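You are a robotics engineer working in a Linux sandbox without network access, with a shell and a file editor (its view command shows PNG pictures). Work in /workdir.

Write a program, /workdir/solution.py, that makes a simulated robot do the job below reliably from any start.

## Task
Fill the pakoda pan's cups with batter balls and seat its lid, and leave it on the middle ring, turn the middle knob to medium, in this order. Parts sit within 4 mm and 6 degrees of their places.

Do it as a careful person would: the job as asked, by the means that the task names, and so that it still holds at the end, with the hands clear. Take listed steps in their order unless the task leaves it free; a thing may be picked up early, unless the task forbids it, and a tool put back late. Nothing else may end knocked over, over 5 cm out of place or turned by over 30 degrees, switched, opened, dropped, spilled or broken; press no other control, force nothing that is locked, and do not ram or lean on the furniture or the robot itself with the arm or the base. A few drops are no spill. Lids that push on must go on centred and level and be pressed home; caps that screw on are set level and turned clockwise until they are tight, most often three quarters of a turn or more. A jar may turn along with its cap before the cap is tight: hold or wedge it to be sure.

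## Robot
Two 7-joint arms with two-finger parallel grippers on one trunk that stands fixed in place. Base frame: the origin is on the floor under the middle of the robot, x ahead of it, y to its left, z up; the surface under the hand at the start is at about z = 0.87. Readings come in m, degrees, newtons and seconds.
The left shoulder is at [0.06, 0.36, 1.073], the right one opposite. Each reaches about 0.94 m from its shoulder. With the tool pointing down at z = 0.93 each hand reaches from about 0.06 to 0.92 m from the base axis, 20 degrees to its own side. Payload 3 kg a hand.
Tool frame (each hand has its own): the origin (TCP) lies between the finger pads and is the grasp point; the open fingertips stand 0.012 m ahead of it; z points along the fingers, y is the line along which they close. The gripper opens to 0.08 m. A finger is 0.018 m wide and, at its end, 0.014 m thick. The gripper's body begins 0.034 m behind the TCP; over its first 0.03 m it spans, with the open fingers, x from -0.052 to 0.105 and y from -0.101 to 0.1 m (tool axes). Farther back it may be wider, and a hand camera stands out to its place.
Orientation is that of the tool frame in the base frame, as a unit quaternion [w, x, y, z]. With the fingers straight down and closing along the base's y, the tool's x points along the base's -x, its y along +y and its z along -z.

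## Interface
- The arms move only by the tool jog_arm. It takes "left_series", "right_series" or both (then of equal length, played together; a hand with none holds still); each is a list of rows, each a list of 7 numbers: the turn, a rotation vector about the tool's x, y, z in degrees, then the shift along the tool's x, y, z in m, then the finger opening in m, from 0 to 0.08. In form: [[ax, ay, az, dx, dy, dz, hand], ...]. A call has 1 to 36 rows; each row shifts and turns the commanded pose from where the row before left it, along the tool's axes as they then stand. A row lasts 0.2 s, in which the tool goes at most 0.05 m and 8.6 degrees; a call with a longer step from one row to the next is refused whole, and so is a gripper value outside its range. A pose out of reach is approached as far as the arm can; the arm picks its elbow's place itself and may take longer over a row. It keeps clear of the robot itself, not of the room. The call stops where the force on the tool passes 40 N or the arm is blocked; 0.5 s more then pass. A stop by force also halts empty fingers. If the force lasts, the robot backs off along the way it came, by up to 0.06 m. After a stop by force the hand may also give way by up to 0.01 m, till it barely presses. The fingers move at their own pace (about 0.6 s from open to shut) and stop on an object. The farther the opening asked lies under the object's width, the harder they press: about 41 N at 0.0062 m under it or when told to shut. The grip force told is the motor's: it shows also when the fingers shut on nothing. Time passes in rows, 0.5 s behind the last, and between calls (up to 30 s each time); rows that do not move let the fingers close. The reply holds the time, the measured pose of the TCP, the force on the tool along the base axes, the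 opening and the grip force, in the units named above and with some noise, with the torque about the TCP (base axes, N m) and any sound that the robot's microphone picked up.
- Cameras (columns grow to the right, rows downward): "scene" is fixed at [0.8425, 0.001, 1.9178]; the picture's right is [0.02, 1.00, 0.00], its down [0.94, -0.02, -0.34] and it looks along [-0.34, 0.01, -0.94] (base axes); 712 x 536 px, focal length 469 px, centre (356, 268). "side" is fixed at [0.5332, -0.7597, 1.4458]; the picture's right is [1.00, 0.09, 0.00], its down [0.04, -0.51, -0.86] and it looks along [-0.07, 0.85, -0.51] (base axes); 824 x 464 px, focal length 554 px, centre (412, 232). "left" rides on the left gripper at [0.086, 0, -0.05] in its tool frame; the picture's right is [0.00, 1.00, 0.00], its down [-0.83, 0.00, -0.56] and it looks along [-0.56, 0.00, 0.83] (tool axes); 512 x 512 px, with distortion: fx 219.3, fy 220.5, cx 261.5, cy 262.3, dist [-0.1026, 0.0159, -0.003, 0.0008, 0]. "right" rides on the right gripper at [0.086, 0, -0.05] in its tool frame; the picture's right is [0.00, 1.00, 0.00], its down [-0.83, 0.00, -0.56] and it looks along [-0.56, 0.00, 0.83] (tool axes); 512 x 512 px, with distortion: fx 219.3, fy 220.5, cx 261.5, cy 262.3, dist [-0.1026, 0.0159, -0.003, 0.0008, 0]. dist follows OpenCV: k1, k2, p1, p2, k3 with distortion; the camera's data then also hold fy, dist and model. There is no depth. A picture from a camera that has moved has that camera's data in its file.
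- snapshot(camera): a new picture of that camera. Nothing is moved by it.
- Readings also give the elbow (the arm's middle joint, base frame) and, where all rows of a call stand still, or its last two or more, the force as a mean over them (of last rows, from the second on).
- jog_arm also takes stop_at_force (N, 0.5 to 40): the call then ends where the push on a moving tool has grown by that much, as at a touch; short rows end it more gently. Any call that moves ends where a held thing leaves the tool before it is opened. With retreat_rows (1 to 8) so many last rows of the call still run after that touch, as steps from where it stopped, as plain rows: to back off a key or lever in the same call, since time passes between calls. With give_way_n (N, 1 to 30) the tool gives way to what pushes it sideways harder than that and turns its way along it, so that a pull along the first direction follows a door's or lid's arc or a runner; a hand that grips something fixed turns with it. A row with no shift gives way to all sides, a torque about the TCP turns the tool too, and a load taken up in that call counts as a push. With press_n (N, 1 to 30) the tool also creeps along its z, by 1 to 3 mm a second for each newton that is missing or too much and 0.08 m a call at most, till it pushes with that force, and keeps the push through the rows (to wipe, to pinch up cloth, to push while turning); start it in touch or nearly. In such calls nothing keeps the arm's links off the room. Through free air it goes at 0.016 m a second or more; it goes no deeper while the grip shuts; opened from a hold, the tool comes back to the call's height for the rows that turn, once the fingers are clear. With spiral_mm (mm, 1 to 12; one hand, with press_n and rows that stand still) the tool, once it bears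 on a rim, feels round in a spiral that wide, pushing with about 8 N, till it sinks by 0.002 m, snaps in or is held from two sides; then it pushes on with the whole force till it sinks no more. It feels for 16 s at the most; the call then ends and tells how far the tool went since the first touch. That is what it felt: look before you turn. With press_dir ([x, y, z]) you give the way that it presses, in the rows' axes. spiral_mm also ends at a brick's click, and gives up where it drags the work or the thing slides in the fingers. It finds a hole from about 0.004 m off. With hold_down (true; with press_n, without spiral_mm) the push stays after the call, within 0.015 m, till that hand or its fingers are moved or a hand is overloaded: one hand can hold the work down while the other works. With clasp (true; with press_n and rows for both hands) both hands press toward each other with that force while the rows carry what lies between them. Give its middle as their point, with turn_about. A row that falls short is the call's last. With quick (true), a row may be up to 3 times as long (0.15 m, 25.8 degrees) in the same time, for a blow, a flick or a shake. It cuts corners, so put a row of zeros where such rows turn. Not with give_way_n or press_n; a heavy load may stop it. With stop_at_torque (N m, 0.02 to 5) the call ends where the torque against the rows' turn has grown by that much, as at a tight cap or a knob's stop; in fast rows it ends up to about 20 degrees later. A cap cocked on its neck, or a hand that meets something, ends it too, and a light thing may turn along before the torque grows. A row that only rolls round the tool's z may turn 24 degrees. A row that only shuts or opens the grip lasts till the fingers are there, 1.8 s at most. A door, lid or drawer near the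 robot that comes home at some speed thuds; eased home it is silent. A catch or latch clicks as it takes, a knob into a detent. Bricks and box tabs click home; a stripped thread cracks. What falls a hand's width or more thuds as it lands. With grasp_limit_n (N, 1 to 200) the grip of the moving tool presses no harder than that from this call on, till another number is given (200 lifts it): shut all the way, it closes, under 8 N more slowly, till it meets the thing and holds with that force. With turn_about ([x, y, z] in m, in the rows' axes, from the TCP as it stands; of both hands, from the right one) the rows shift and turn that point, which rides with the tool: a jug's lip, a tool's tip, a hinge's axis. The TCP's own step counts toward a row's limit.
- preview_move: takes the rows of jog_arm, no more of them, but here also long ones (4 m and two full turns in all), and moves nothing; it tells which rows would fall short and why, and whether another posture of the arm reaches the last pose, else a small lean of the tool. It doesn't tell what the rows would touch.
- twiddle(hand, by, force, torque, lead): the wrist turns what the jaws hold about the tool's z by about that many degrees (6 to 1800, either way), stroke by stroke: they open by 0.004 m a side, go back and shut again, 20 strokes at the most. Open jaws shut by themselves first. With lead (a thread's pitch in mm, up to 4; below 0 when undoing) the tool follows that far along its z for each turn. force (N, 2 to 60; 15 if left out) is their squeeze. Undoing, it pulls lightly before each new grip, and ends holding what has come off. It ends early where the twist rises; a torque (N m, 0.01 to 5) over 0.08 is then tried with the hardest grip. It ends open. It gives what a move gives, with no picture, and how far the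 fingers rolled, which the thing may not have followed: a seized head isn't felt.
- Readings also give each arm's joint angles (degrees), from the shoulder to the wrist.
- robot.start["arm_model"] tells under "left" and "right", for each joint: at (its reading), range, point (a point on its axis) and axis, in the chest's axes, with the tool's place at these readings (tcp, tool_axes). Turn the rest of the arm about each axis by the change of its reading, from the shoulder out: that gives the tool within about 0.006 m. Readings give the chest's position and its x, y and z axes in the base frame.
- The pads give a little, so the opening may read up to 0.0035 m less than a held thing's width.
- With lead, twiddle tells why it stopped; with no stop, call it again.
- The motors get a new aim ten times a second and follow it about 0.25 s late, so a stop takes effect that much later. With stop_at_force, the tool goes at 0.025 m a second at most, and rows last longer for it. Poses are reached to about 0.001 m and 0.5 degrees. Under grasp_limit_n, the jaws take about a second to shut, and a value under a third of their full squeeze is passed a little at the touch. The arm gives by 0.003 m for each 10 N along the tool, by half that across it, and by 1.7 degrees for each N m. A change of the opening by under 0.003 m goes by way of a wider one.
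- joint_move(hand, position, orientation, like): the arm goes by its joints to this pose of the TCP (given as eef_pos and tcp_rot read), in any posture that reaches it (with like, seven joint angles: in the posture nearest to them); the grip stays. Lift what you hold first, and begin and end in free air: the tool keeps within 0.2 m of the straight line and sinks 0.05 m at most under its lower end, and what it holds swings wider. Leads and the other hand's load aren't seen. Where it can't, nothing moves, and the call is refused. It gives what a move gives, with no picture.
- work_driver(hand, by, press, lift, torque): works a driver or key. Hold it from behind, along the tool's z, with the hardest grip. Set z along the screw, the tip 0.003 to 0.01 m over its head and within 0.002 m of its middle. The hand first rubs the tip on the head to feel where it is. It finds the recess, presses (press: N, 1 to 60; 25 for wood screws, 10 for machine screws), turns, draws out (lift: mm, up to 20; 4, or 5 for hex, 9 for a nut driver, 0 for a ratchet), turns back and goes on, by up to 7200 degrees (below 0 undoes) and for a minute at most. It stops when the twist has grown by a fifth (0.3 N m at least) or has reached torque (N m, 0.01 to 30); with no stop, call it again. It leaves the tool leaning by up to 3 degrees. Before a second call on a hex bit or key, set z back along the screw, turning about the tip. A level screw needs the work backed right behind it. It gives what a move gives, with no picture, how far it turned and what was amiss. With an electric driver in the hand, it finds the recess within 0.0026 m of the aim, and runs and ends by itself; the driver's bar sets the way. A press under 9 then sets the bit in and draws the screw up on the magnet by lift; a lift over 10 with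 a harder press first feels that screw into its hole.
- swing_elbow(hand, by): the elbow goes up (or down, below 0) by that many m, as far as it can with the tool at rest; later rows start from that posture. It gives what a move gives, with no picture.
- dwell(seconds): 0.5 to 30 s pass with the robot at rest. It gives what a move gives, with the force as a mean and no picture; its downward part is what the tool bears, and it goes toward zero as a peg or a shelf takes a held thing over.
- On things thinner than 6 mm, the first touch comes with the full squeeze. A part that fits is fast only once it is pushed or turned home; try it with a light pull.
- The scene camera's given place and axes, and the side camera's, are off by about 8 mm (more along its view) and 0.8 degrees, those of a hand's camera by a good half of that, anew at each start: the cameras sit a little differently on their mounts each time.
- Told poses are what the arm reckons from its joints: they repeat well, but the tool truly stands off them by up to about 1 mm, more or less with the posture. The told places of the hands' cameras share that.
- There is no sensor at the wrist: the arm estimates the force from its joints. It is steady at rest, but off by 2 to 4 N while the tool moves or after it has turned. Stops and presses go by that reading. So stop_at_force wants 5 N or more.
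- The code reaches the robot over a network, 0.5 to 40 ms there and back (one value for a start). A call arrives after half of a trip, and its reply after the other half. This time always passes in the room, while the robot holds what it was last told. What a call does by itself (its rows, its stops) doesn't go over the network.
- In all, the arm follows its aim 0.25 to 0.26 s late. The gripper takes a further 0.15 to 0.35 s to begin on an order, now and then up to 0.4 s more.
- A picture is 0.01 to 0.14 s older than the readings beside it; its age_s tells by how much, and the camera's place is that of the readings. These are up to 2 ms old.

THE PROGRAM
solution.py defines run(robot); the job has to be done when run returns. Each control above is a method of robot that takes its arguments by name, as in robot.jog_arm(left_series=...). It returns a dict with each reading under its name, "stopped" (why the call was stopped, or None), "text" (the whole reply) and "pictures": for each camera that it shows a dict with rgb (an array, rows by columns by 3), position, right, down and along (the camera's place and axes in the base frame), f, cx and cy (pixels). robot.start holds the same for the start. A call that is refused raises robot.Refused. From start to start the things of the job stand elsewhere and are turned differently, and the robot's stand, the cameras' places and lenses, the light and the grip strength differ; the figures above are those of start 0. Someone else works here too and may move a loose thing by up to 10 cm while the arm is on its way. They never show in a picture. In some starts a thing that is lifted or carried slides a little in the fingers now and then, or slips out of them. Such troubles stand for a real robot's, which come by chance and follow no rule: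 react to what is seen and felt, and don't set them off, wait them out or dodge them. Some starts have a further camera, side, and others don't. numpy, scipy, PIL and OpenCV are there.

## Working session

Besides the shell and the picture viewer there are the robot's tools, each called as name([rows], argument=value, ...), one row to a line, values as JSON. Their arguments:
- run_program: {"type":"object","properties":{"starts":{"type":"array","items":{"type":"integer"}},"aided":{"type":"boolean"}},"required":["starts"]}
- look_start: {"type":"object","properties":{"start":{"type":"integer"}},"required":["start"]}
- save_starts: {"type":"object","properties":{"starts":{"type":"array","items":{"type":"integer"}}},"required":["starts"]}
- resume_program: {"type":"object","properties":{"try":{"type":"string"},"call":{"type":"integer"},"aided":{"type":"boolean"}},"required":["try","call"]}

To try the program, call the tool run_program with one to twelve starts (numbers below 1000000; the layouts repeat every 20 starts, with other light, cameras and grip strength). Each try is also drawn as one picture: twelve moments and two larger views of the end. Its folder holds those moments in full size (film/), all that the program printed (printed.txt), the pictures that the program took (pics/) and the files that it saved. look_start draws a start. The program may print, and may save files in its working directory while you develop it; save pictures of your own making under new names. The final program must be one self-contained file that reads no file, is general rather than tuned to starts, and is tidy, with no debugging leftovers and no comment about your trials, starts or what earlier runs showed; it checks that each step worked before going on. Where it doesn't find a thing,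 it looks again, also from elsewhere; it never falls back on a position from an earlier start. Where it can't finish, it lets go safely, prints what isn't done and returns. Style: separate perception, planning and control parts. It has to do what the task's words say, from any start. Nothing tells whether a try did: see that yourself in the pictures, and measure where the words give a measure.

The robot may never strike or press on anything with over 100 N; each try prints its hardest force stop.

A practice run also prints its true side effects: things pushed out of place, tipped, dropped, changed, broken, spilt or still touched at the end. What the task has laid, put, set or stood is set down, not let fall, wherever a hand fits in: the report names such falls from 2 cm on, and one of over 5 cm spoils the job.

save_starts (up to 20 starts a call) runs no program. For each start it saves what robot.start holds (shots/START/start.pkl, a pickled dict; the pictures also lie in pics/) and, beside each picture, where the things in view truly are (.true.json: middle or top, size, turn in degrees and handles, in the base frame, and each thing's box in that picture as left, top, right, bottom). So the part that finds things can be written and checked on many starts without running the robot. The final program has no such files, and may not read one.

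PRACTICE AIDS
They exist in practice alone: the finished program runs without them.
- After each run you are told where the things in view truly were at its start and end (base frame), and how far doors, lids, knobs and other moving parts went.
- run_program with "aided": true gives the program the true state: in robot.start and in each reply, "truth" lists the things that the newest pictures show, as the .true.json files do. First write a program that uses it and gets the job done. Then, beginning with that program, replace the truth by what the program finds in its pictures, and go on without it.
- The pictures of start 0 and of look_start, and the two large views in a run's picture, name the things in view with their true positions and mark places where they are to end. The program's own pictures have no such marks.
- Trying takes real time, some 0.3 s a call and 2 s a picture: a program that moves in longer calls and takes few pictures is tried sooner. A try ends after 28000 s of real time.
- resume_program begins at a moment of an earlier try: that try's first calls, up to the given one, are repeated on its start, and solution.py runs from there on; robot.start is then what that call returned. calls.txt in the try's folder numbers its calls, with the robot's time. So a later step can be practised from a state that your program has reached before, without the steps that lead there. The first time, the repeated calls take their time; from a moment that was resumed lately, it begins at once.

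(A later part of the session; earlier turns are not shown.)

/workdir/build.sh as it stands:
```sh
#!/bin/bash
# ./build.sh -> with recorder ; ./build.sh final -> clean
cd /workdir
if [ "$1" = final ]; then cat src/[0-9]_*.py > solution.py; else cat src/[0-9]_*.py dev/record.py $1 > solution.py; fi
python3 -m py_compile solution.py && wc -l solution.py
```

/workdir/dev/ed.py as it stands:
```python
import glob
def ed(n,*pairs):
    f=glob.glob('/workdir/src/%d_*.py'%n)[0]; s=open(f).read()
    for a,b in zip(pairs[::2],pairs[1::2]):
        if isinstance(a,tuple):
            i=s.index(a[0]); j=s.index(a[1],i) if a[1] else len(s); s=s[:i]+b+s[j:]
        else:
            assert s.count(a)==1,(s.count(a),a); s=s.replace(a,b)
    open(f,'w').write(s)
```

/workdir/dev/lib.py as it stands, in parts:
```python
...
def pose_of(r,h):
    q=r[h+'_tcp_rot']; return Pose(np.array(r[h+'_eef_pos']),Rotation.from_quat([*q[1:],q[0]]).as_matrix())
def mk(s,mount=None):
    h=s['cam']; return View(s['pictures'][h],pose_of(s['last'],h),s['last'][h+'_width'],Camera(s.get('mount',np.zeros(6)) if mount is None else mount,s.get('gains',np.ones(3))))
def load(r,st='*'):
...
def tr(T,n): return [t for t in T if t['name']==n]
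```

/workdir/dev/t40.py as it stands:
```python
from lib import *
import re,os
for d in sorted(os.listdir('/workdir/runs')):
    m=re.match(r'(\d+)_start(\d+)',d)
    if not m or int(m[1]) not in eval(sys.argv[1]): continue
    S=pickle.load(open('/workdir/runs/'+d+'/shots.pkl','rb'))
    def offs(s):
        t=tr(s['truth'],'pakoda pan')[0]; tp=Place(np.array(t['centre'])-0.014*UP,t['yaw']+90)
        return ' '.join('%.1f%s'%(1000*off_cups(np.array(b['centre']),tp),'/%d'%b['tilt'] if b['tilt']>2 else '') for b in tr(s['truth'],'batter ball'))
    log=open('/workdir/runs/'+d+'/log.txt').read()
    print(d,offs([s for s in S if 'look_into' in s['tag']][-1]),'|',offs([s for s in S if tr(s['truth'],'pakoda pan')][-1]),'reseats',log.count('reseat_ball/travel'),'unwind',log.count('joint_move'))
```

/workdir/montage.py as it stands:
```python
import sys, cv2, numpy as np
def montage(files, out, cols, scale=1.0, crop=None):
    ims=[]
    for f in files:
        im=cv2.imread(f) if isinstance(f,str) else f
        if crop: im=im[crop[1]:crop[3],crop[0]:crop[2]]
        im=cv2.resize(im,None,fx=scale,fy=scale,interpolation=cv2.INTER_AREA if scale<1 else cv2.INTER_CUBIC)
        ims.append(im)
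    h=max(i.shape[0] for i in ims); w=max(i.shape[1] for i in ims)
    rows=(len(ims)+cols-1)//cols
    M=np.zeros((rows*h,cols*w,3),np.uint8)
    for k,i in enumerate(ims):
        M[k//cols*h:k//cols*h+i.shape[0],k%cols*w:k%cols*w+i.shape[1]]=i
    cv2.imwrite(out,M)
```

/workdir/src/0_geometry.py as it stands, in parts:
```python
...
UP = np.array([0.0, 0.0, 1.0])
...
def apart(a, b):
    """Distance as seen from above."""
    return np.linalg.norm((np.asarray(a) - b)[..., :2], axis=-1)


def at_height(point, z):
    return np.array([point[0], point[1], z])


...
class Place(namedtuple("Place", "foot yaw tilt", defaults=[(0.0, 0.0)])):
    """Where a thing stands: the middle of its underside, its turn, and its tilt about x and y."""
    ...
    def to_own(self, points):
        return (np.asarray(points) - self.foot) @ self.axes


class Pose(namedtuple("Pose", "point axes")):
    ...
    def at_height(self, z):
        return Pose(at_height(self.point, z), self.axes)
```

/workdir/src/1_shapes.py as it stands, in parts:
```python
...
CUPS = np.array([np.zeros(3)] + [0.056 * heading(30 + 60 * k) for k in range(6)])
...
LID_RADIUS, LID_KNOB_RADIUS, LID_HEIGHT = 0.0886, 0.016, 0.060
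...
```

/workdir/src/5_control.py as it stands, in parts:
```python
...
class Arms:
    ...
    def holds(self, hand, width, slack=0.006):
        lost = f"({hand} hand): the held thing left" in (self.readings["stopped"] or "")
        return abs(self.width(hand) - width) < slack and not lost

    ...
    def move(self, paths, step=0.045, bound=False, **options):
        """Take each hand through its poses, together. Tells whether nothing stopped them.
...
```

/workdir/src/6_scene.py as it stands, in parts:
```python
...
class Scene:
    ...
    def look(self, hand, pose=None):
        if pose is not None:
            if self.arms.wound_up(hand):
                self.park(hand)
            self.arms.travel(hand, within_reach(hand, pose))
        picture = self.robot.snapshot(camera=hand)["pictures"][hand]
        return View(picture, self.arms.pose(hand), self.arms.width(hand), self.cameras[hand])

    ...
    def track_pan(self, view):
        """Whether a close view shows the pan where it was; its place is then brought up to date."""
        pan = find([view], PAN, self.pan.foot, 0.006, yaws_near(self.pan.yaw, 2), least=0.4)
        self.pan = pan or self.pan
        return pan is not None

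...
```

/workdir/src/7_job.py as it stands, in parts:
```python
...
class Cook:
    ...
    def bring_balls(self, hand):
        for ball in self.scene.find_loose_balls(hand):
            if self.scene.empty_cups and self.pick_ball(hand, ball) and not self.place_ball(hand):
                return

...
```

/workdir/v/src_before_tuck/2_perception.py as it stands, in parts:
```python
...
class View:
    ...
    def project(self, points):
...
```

```bash
cd /workdir/dev; python3 t40.py "(20,21,24,25)" | cut -c1-120; cd ..; ./build.sh; awk 'length>120' src/*.py; python3 -m pyflakes solution.py 2>&1 | head -5; tail -22 dev/record.py
```

```text
020_start1 2.8 1.0 1.5 1.9 2.3 1.0 3.6 | 2.2 2.1 1.2 1.9 4.2 2.6 3.3 reseats 1 unwind 0
020_start10 2.8 0.6 2.3 2.2 0.8 2.2 2.2 | 4.2 2.0 2.1 2.0 1.2 5.0 4.3 reseats 0 unwind 0
020_start11 2.2 2.7 2.3 1.4/100 2.0 1.0 2.1 | 1.4 3.4 1.4 2.2/100 2.5 1.5 2.1 reseats 2 unwind 0
020_start14 2.0 1.8 0.2 1.5 2.3 1.0 1.0 | 1.4 1.8 1.3 1.5 1.4 0.9 0.0 reseats 0 unwind 0
020_start15 1.0 1.3 3.0 2.8 2.0 3.0 1.5 | 1.0 0.5 2.2 3.6 1.5 2.5 1.1 reseats 0 unwind 0
020_start7 1.4 1.2 2.1 3.0 2.0 3.5 1.4 | 1.0 1.2 1.7 2.0 1.9 4.0 1.2 reseats 3 unwind 0
020_start8 2.2 1.0 0.2 2.2 1.0 1.0 0.2 | 1.0 0.4 1.9 0.2 1.5 4.7 0.7 reseats 0 unwind 0
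020_start9 1.0 0.2 1.4 1.5 4.2 1.4 2.9 | 1.4 1.1 1.4 1.1 2.5 3.2 3.4 reseats 0 unwind 0
1522 solution.py
python3.13: No module named pyflakes
    globals()[name] = w
_NAMES = dict(PAN="pakoda pan", EMPTY_PAN="pakoda pan", COVERED_PAN="pakoda pan", PAN_BODY="pakoda pan", LID="glass lid", LID_BAND="glass lid", KNOB="middle knob", KNOB_ROW="middle knob", BURNER="middle ring", TRAY="", FRYING_PAN="")
def _show_refine(o, views, outline, *a):
    n = [k for k in _NAMES if globals().get(k) is outline] or ["?"]
    return "%s %s %.1f %s %s" % (n[0], o.foot, o.yaw, [round(float(agreement([v], outline, o)), 2) for v in views], _err(_NAMES.get(n[0]), o.foot))
_wrap("refine", _show_refine); _wrap("refine_by_contrast", lambda o, *a: _show_refine(o, *a) + " est %s" % np.round(o.tilt, 1))
_wrap("calibrate", lambda o, views, *a: "%s %s %s %.1f %s %s" % ((o[0][:3] * 1000).round(1), np.degrees(o[0][3:]).round(2), o[1].foot, o[1].yaw, _err("pakoda pan", o[1].foot), [round(float(agreement([v], EMPTY_PAN, o[1])), 2) for v in views]))
_wrap("triangulate_ball", lambda o, *a: o if o is None else "%s %s" % (o, _err("batter ball", o, False)))
_wrap("read_pointer", lambda o, v, k: "%s %s" % (o and wrap(o - 90, about=90), _err("middle knob", k.foot)))
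for _n in ("empty_cups", "plan_carry", "plan_slide", "find_frying_pan", "support_shift", "lid_is_seated"): _wrap(_n, lambda o, *a: o)
_wrap("balls_in_pan", lambda o, v, pan: [round(1000 * float(off_cups(b, pan)), 1) for b in o]); _wrap("plan_route", lambda o, *a: o and [p.foot for p in o])
_init = Cook.__init__
def _init2(self, robot): _init(self, robot); _cook.append(self)
Cook.__init__ = _init2
def run(robot):
    global _rec
    _rec = Rec(robot)
    try: _run(_rec)
    except Exception: traceback.print_exc(file=sys.stdout)
    pickle.dump(_rec.shots, open("shots.pkl", "wb"))
    print("calls", _rec.n, "pictures", len(_rec.shots), "t", _rec.last["t"])
    print("".join([l[:130].rstrip() + "\n" for l in open("log.txt") if "!!" in l][:4]), end="")Traceback (most recent call last):
  File "/workdir/dev/t40.py", line 11, in <module>
    print(d,offs([s for s in S if 'look_into' in s['tag']][-1]),'|',offs([s for s in S if tr(s['truth'],'pakoda pan')][-1]),'reseats',log.count('reseat_ball/travel'),'unwind',log.count('joint_move'))
                 ~~~~~~~~~~~~~~~~~~~~~~~~~~~~~~~~~~~~~~~~~^^^^
IndexError: list index out of range
```

```bash
cd /workdir/dev; cat > t52.py <<'E'
from lib import *
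import re,os
for r,st in eval(sys.argv[1]):
    d='%03d_start%d'%(r,st)
    S=pickle.load(open('/workdir/runs/'+d+'/shots.pkl','rb'))
    log=open('/workdir/runs/'+d+'/log.txt').read()
    print(d,re.findall('FAULT.*',log),len(re.findall('held thing left',log)))
    k=max(i for i,s in enumerate(S) if 'look_into' in s['tag']); last=''
    for s in S[k:]:
        if not tr(s['truth'],'pakoda pan') or len(tr(s['truth'],'batter ball'))<7: continue
        t=tr(s['truth'],'pakoda pan')[0]; tp=Place(np.array(t['centre'])-0.014*UP,t['yaw']+90)
        o={}
        for b in tr(s['truth'],'batter ball'):
            p=tp.to_own(b['centre']); c=apart(CUPS,p).argmin(); o[c]='(%2.0f,%2.0f)%d'%(*(1000*(p-CUPS[c])[:2]),b['tilt'])
        l=' '.join(o[c] for c in sorted(o))
        if l!=last: print('  ',s['n'],s['tag'][-16:].rjust(16),t['yaw'],l)
        last=l
E
python3 t52.py "[(20,10),(20,8),(20,1),(20,7),(20,15),(20,9)]"
```

```text
020_start10 ["FAULT ('carry_pan/lead_pan', 2, 'lr', 0.6)"] 1
   116 nto_pan/find_pan -88.0 (-2,-2)0 (-2,-2)0 (-1,-2)0 ( 0,-2)0 (-1,-0)0 (-1,-2)0 (-0,-1)0
   152 ove_pan/find_pan -91.0 (-3,-3)0 (-3,-3)0 ( 0,-2)0 (-1,-2)0 (-2, 0)0 (-3,-4)0 ( 0,-1)0
020_start8 ["FAULT ('carry_pan/lead_pan', 1, 'lr', 0.3)"] 3
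   127 nto_pan/find_pan -89.0 (-1,-2)0 ( 1, 0)0 (-0,-1)0 (-0,-0)0 (-0,-0)0 ( 1,-0)0 ( 2,-1)0
   162 ove_pan/find_pan -92.0 (-1,-1)0 (-0, 1)0 (-1, 1)0 (-1, 1)0 (-1,-1)0 (-1,-5)0 ( 1,-0)0
   178 /find_pan_on_hob -95.0 (-1,-1)0 ( 0, 0)0 (-1, 0)0 (-0, 2)0 (-0,-0)0 (-1,-4)0 ( 1,-1)0
   187 /find_pan_on_hob -95.0 (-1,-0)0 ( 0, 0)0 (-1, 1)0 (-0, 2)0 (-0, 1)0 (-2,-4)0 ( 0, 0)0
020_start1 ["FAULT ('off', 2, (0.006, 0))", "FAULT ('off', 7, (0, -0.006))"] 0
   123 nto_pan/find_pan -89.0 (-2,-2)0 ( 1, 0)0 ( 2,-3)0 ( 0, 2)0 (-1,-1)0 ( 2,-1)0 ( 1, 0)0
   137 eat_lid/find_lid -89.0 (-2,-2)0 ( 1, 0)0 ( 2,-3)0 ( 0, 2)0 (-1,-1)0 ( 3,-1)0 ( 1, 0)0
   160 /find_pan_on_hob -100.0 (-2,-1)0 ( 1, 2)0 ( 1,-2)0 (-0, 2)0 (-1,-0)0 ( 3,-0)0 ( 1, 1)0
   169 /find_pan_on_hob -114.0 (-1,-2)0 ( 2, 2)0 ( 1,-3)0 ( 0, 2)0 ( 0,-1)0 ( 4,-0)0 ( 2, 1)0
020_start7 ["FAULT ('off', 1, (0, 0.006))", "FAULT ('off', 4, (-0.005, 0.004))"] 0
   137 nto_pan/find_pan -89.0 (-1,-1)0 ( 0, 1)0 ( 3,-0)0 ( 2,-0)0 ( 3, 2)0 (-1,-1)0 ( 0, 2)0
   151 eat_lid/find_lid -90.0 (-1,-1)0 (-0, 1)0 ( 2,-1)0 ( 1,-2)0 ( 3, 0)0 ( 1,-2)0 ( 1, 2)0
   174 /find_pan_on_hob -86.0 (-1,-1)0 (-0, 1)0 ( 2,-1)0 ( 1,-2)0 ( 3, 0)0 (-0,-2)0 ( 1, 1)0
   183 /find_pan_on_hob -85.0 (-0,-1)0 (-1, 1)0 ( 2,-1)0 ( 2,-1)0 ( 4, 1)0 ( 0,-1)0 ( 0, 2)0
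020_start15 [] 2
   127 nto_pan/find_pan -91.0 ( 1, 0)0 (-2,-0)0 ( 0,-3)0 (-1,-1)0 (-1,-3)0 (-2, 2)0 (-1,-1)0
   164 /find_pan_on_hob -90.0 ( 1, 0)0 (-1,-1)0 ( 1,-3)0 (-1,-1)0 (-2,-2)0 (-2, 2)0 (-1,-2)0
   173 /find_pan_on_hob -90.0 ( 1, 0)0 (-1, 0)0 ( 1,-2)0 ( 0, 0)0 (-2,-2)0 (-2, 3)0 (-0,-1)0
020_start9 ["FAULT ('carry_pan/lead_pan', 1, 'r', 0.75)"] 1
   116 nto_pan/find_pan -89.0 (-0,-1)0 ( 0, 0)0 ( 1,-1)0 ( 1,-1)0 ( 2,-2)0 ( 1,-1)0 ( 4, 1)0
   162 /find_pan_on_hob -90.0 (-1,-1)0 (-0,-1)0 ( 1,-1)0 ( 0,-1)0 ( 1,-3)0 ( 1,-3)0 ( 3, 0)0
```

```bash
cd /workdir/dev; cat > t53.py <<'E'
from lib import *
rows=[]
for r,st in ((26,14),(20,11)):
    S=load(r,st); ims=[]; up=[]
    for i,s in enumerate(S):
        if not any(k in s['tag'] for k in ('pick_ball','place_ball','look_into')): continue
        v=mk(s); here=pose_of(s['last'],'right').point
        for b in tr(s['truth'],'batter ball'):
            c=np.array(b['centre']); near=apart(c,here)<.012
            if not(b['tilt']>30 and (apart(c,here)<.1) or (near and len(up)<5 and 'pick' in s['tag'])): continue
            u=v.project(c); h=0.03*220/np.linalg.norm(c-v.eye)*1.1
            im=cv2.resize(cv2.getRectSubPix(s['pictures']['right']['rgb'],(int(2*h),)*2,tuple(map(float,u))),(260,260),interpolation=cv2.INTER_CUBIC)[...,::-1].copy()
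            cv2.putText(im,'%d t%d'%(i,b['tilt']),(5,20),0,.6,(0,0,255),2); (ims if b['tilt']>30 else up).append(im)
    for l in (ims,up): rows.append(np.hstack((l+[np.zeros((260,260,3),np.uint8)]*5)[:5]))
cv2.imwrite('/workdir/v/tumble.png',np.vstack(rows))
E
python3 t53.py
```

```text
(no output)
```

View /workdir/v/tumble.png

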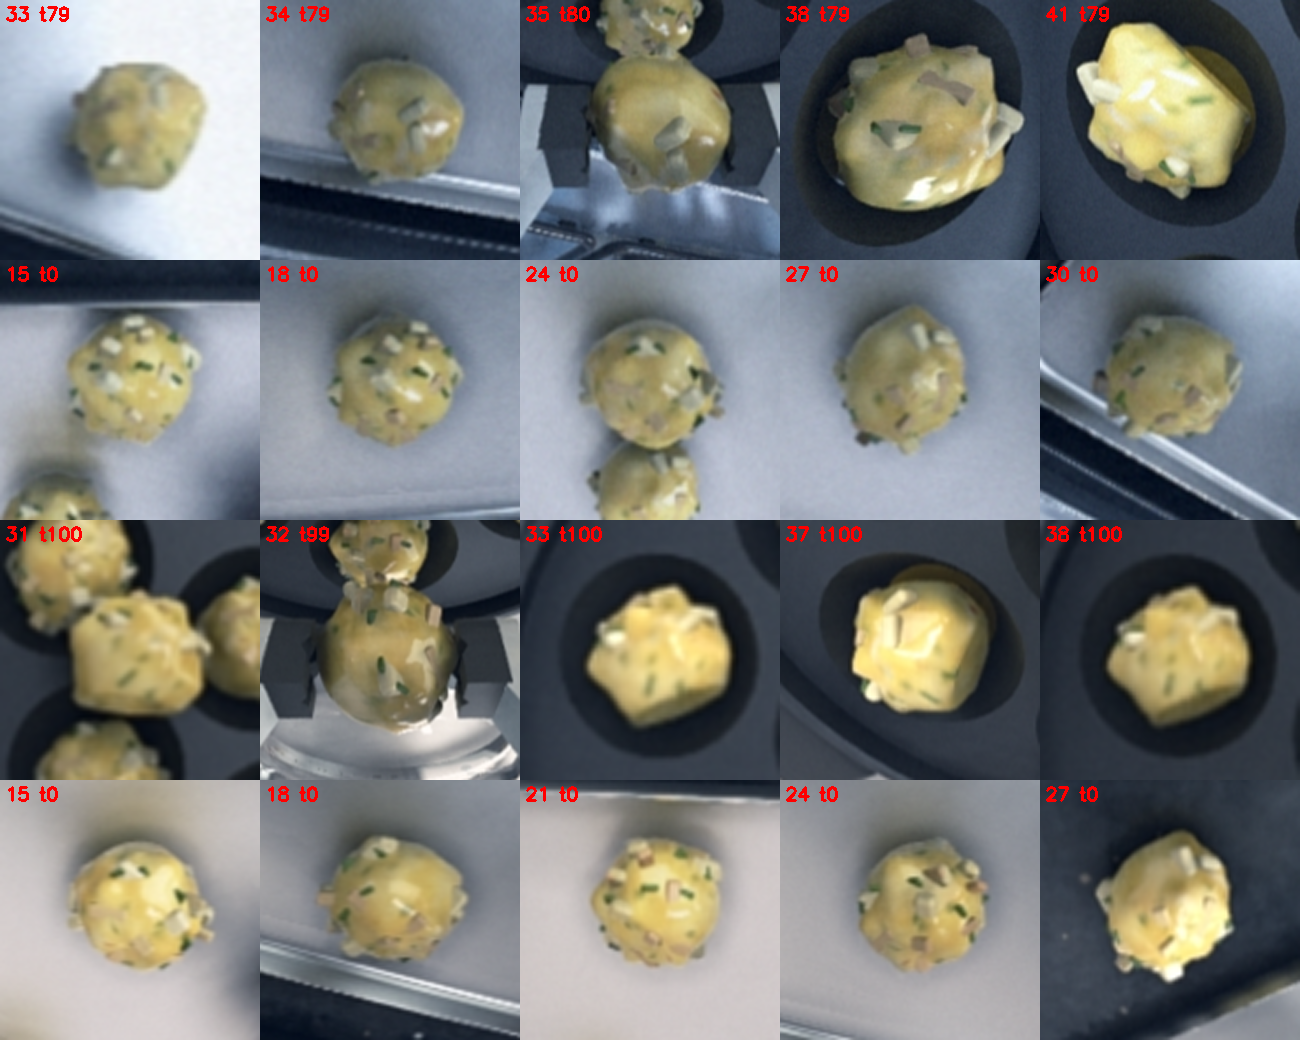

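```bash
cd /workdir; ./build.sh final; awk 'length>120' solution.py; python3 - <<'E'
import ast,re
s=open('/workdir/solution.py').read(); t=ast.parse(s)
names=set()
for n in ast.walk(t):
    if isinstance(n,(ast.FunctionDef,ast.ClassDef)): names.add(n.name)
    if isinstance(n,ast.Name) and isinstance(n.ctx,ast.Store): names.add(n.id)
print([n for n in names if len(re.findall(r'\b'+n+r'\b',s))<2])
for f in ast.walk(t):
    if isinstance(f,ast.FunctionDef):
        st={n.id for n in ast.walk(f) if isinstance(n,ast.Name) and isinstance(n.ctx,ast.Store)}|{a.arg for a in f.args.args}
        ld={n.id for n in ast.walk(f) if isinstance(n,ast.Name) and isinstance(n.ctx,ast.Load)}
        if st-ld-{'_','self'}: print(f.name,st-ld)
E
sed -n '/def put_lid/,/# ---- pan/p' solution.py
```

```text
1451 solution.py
['run']
    def put_lid(self, hand, yaw):
        """Carry the held lid low to the pan, see that the pan is still there and press the lid home."""
        arms, scene = self.arms, self.scene
        carry_z = scene.pan.foot[2] + 0.048 + LID_GRIP
        for _ in range(4):
            lookout = Pose.down(at_height(scene.pan.foot + [0, 0.06 * SIDES[hand], 0], carry_z), yaw)
            arms.carry(hand, lookout)
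            if not arms.holds(hand, 2 * LID_KNOB_RADIUS):
                return
            view = scene.look(hand)
            if scene.track_pan(view):
                break
            scene.find_pan(hand)
        else:
            raise Failed("the pan isn't to be seen under the lid")
        scene.lid = Place(scene.pan.foot + PAN_PLATE * UP, 0.0)
        home = lid_grasp(scene.lid, yaw).shifted(-0.001 * UP)
        if arms.move({hand: [home.at_height(carry_z)]}, step=0.02):
            arms.set_down(hand, home, force=9)
        arms.grip([hand], LID_OPENING)

    # ---- pan
```

```bash
cd /workdir/dev; python3 - <<'E'
from ed import ed
ed(7,'''            view = scene.look(hand)
            if scene.track_pan(view):
''','''            if scene.track_pan(scene.look(hand)):
''','''        if arms.move({hand: [home.at_height(carry_z)]}, step=0.02):
''','''        arms.move({hand: [home.at_height(carry_z)]}, step=0.02)
        if arms.holds(hand, 2 * LID_KNOB_RADIUS):
''')
E
cd ..; ./build.sh final
```

```text
1451 solution.py
```

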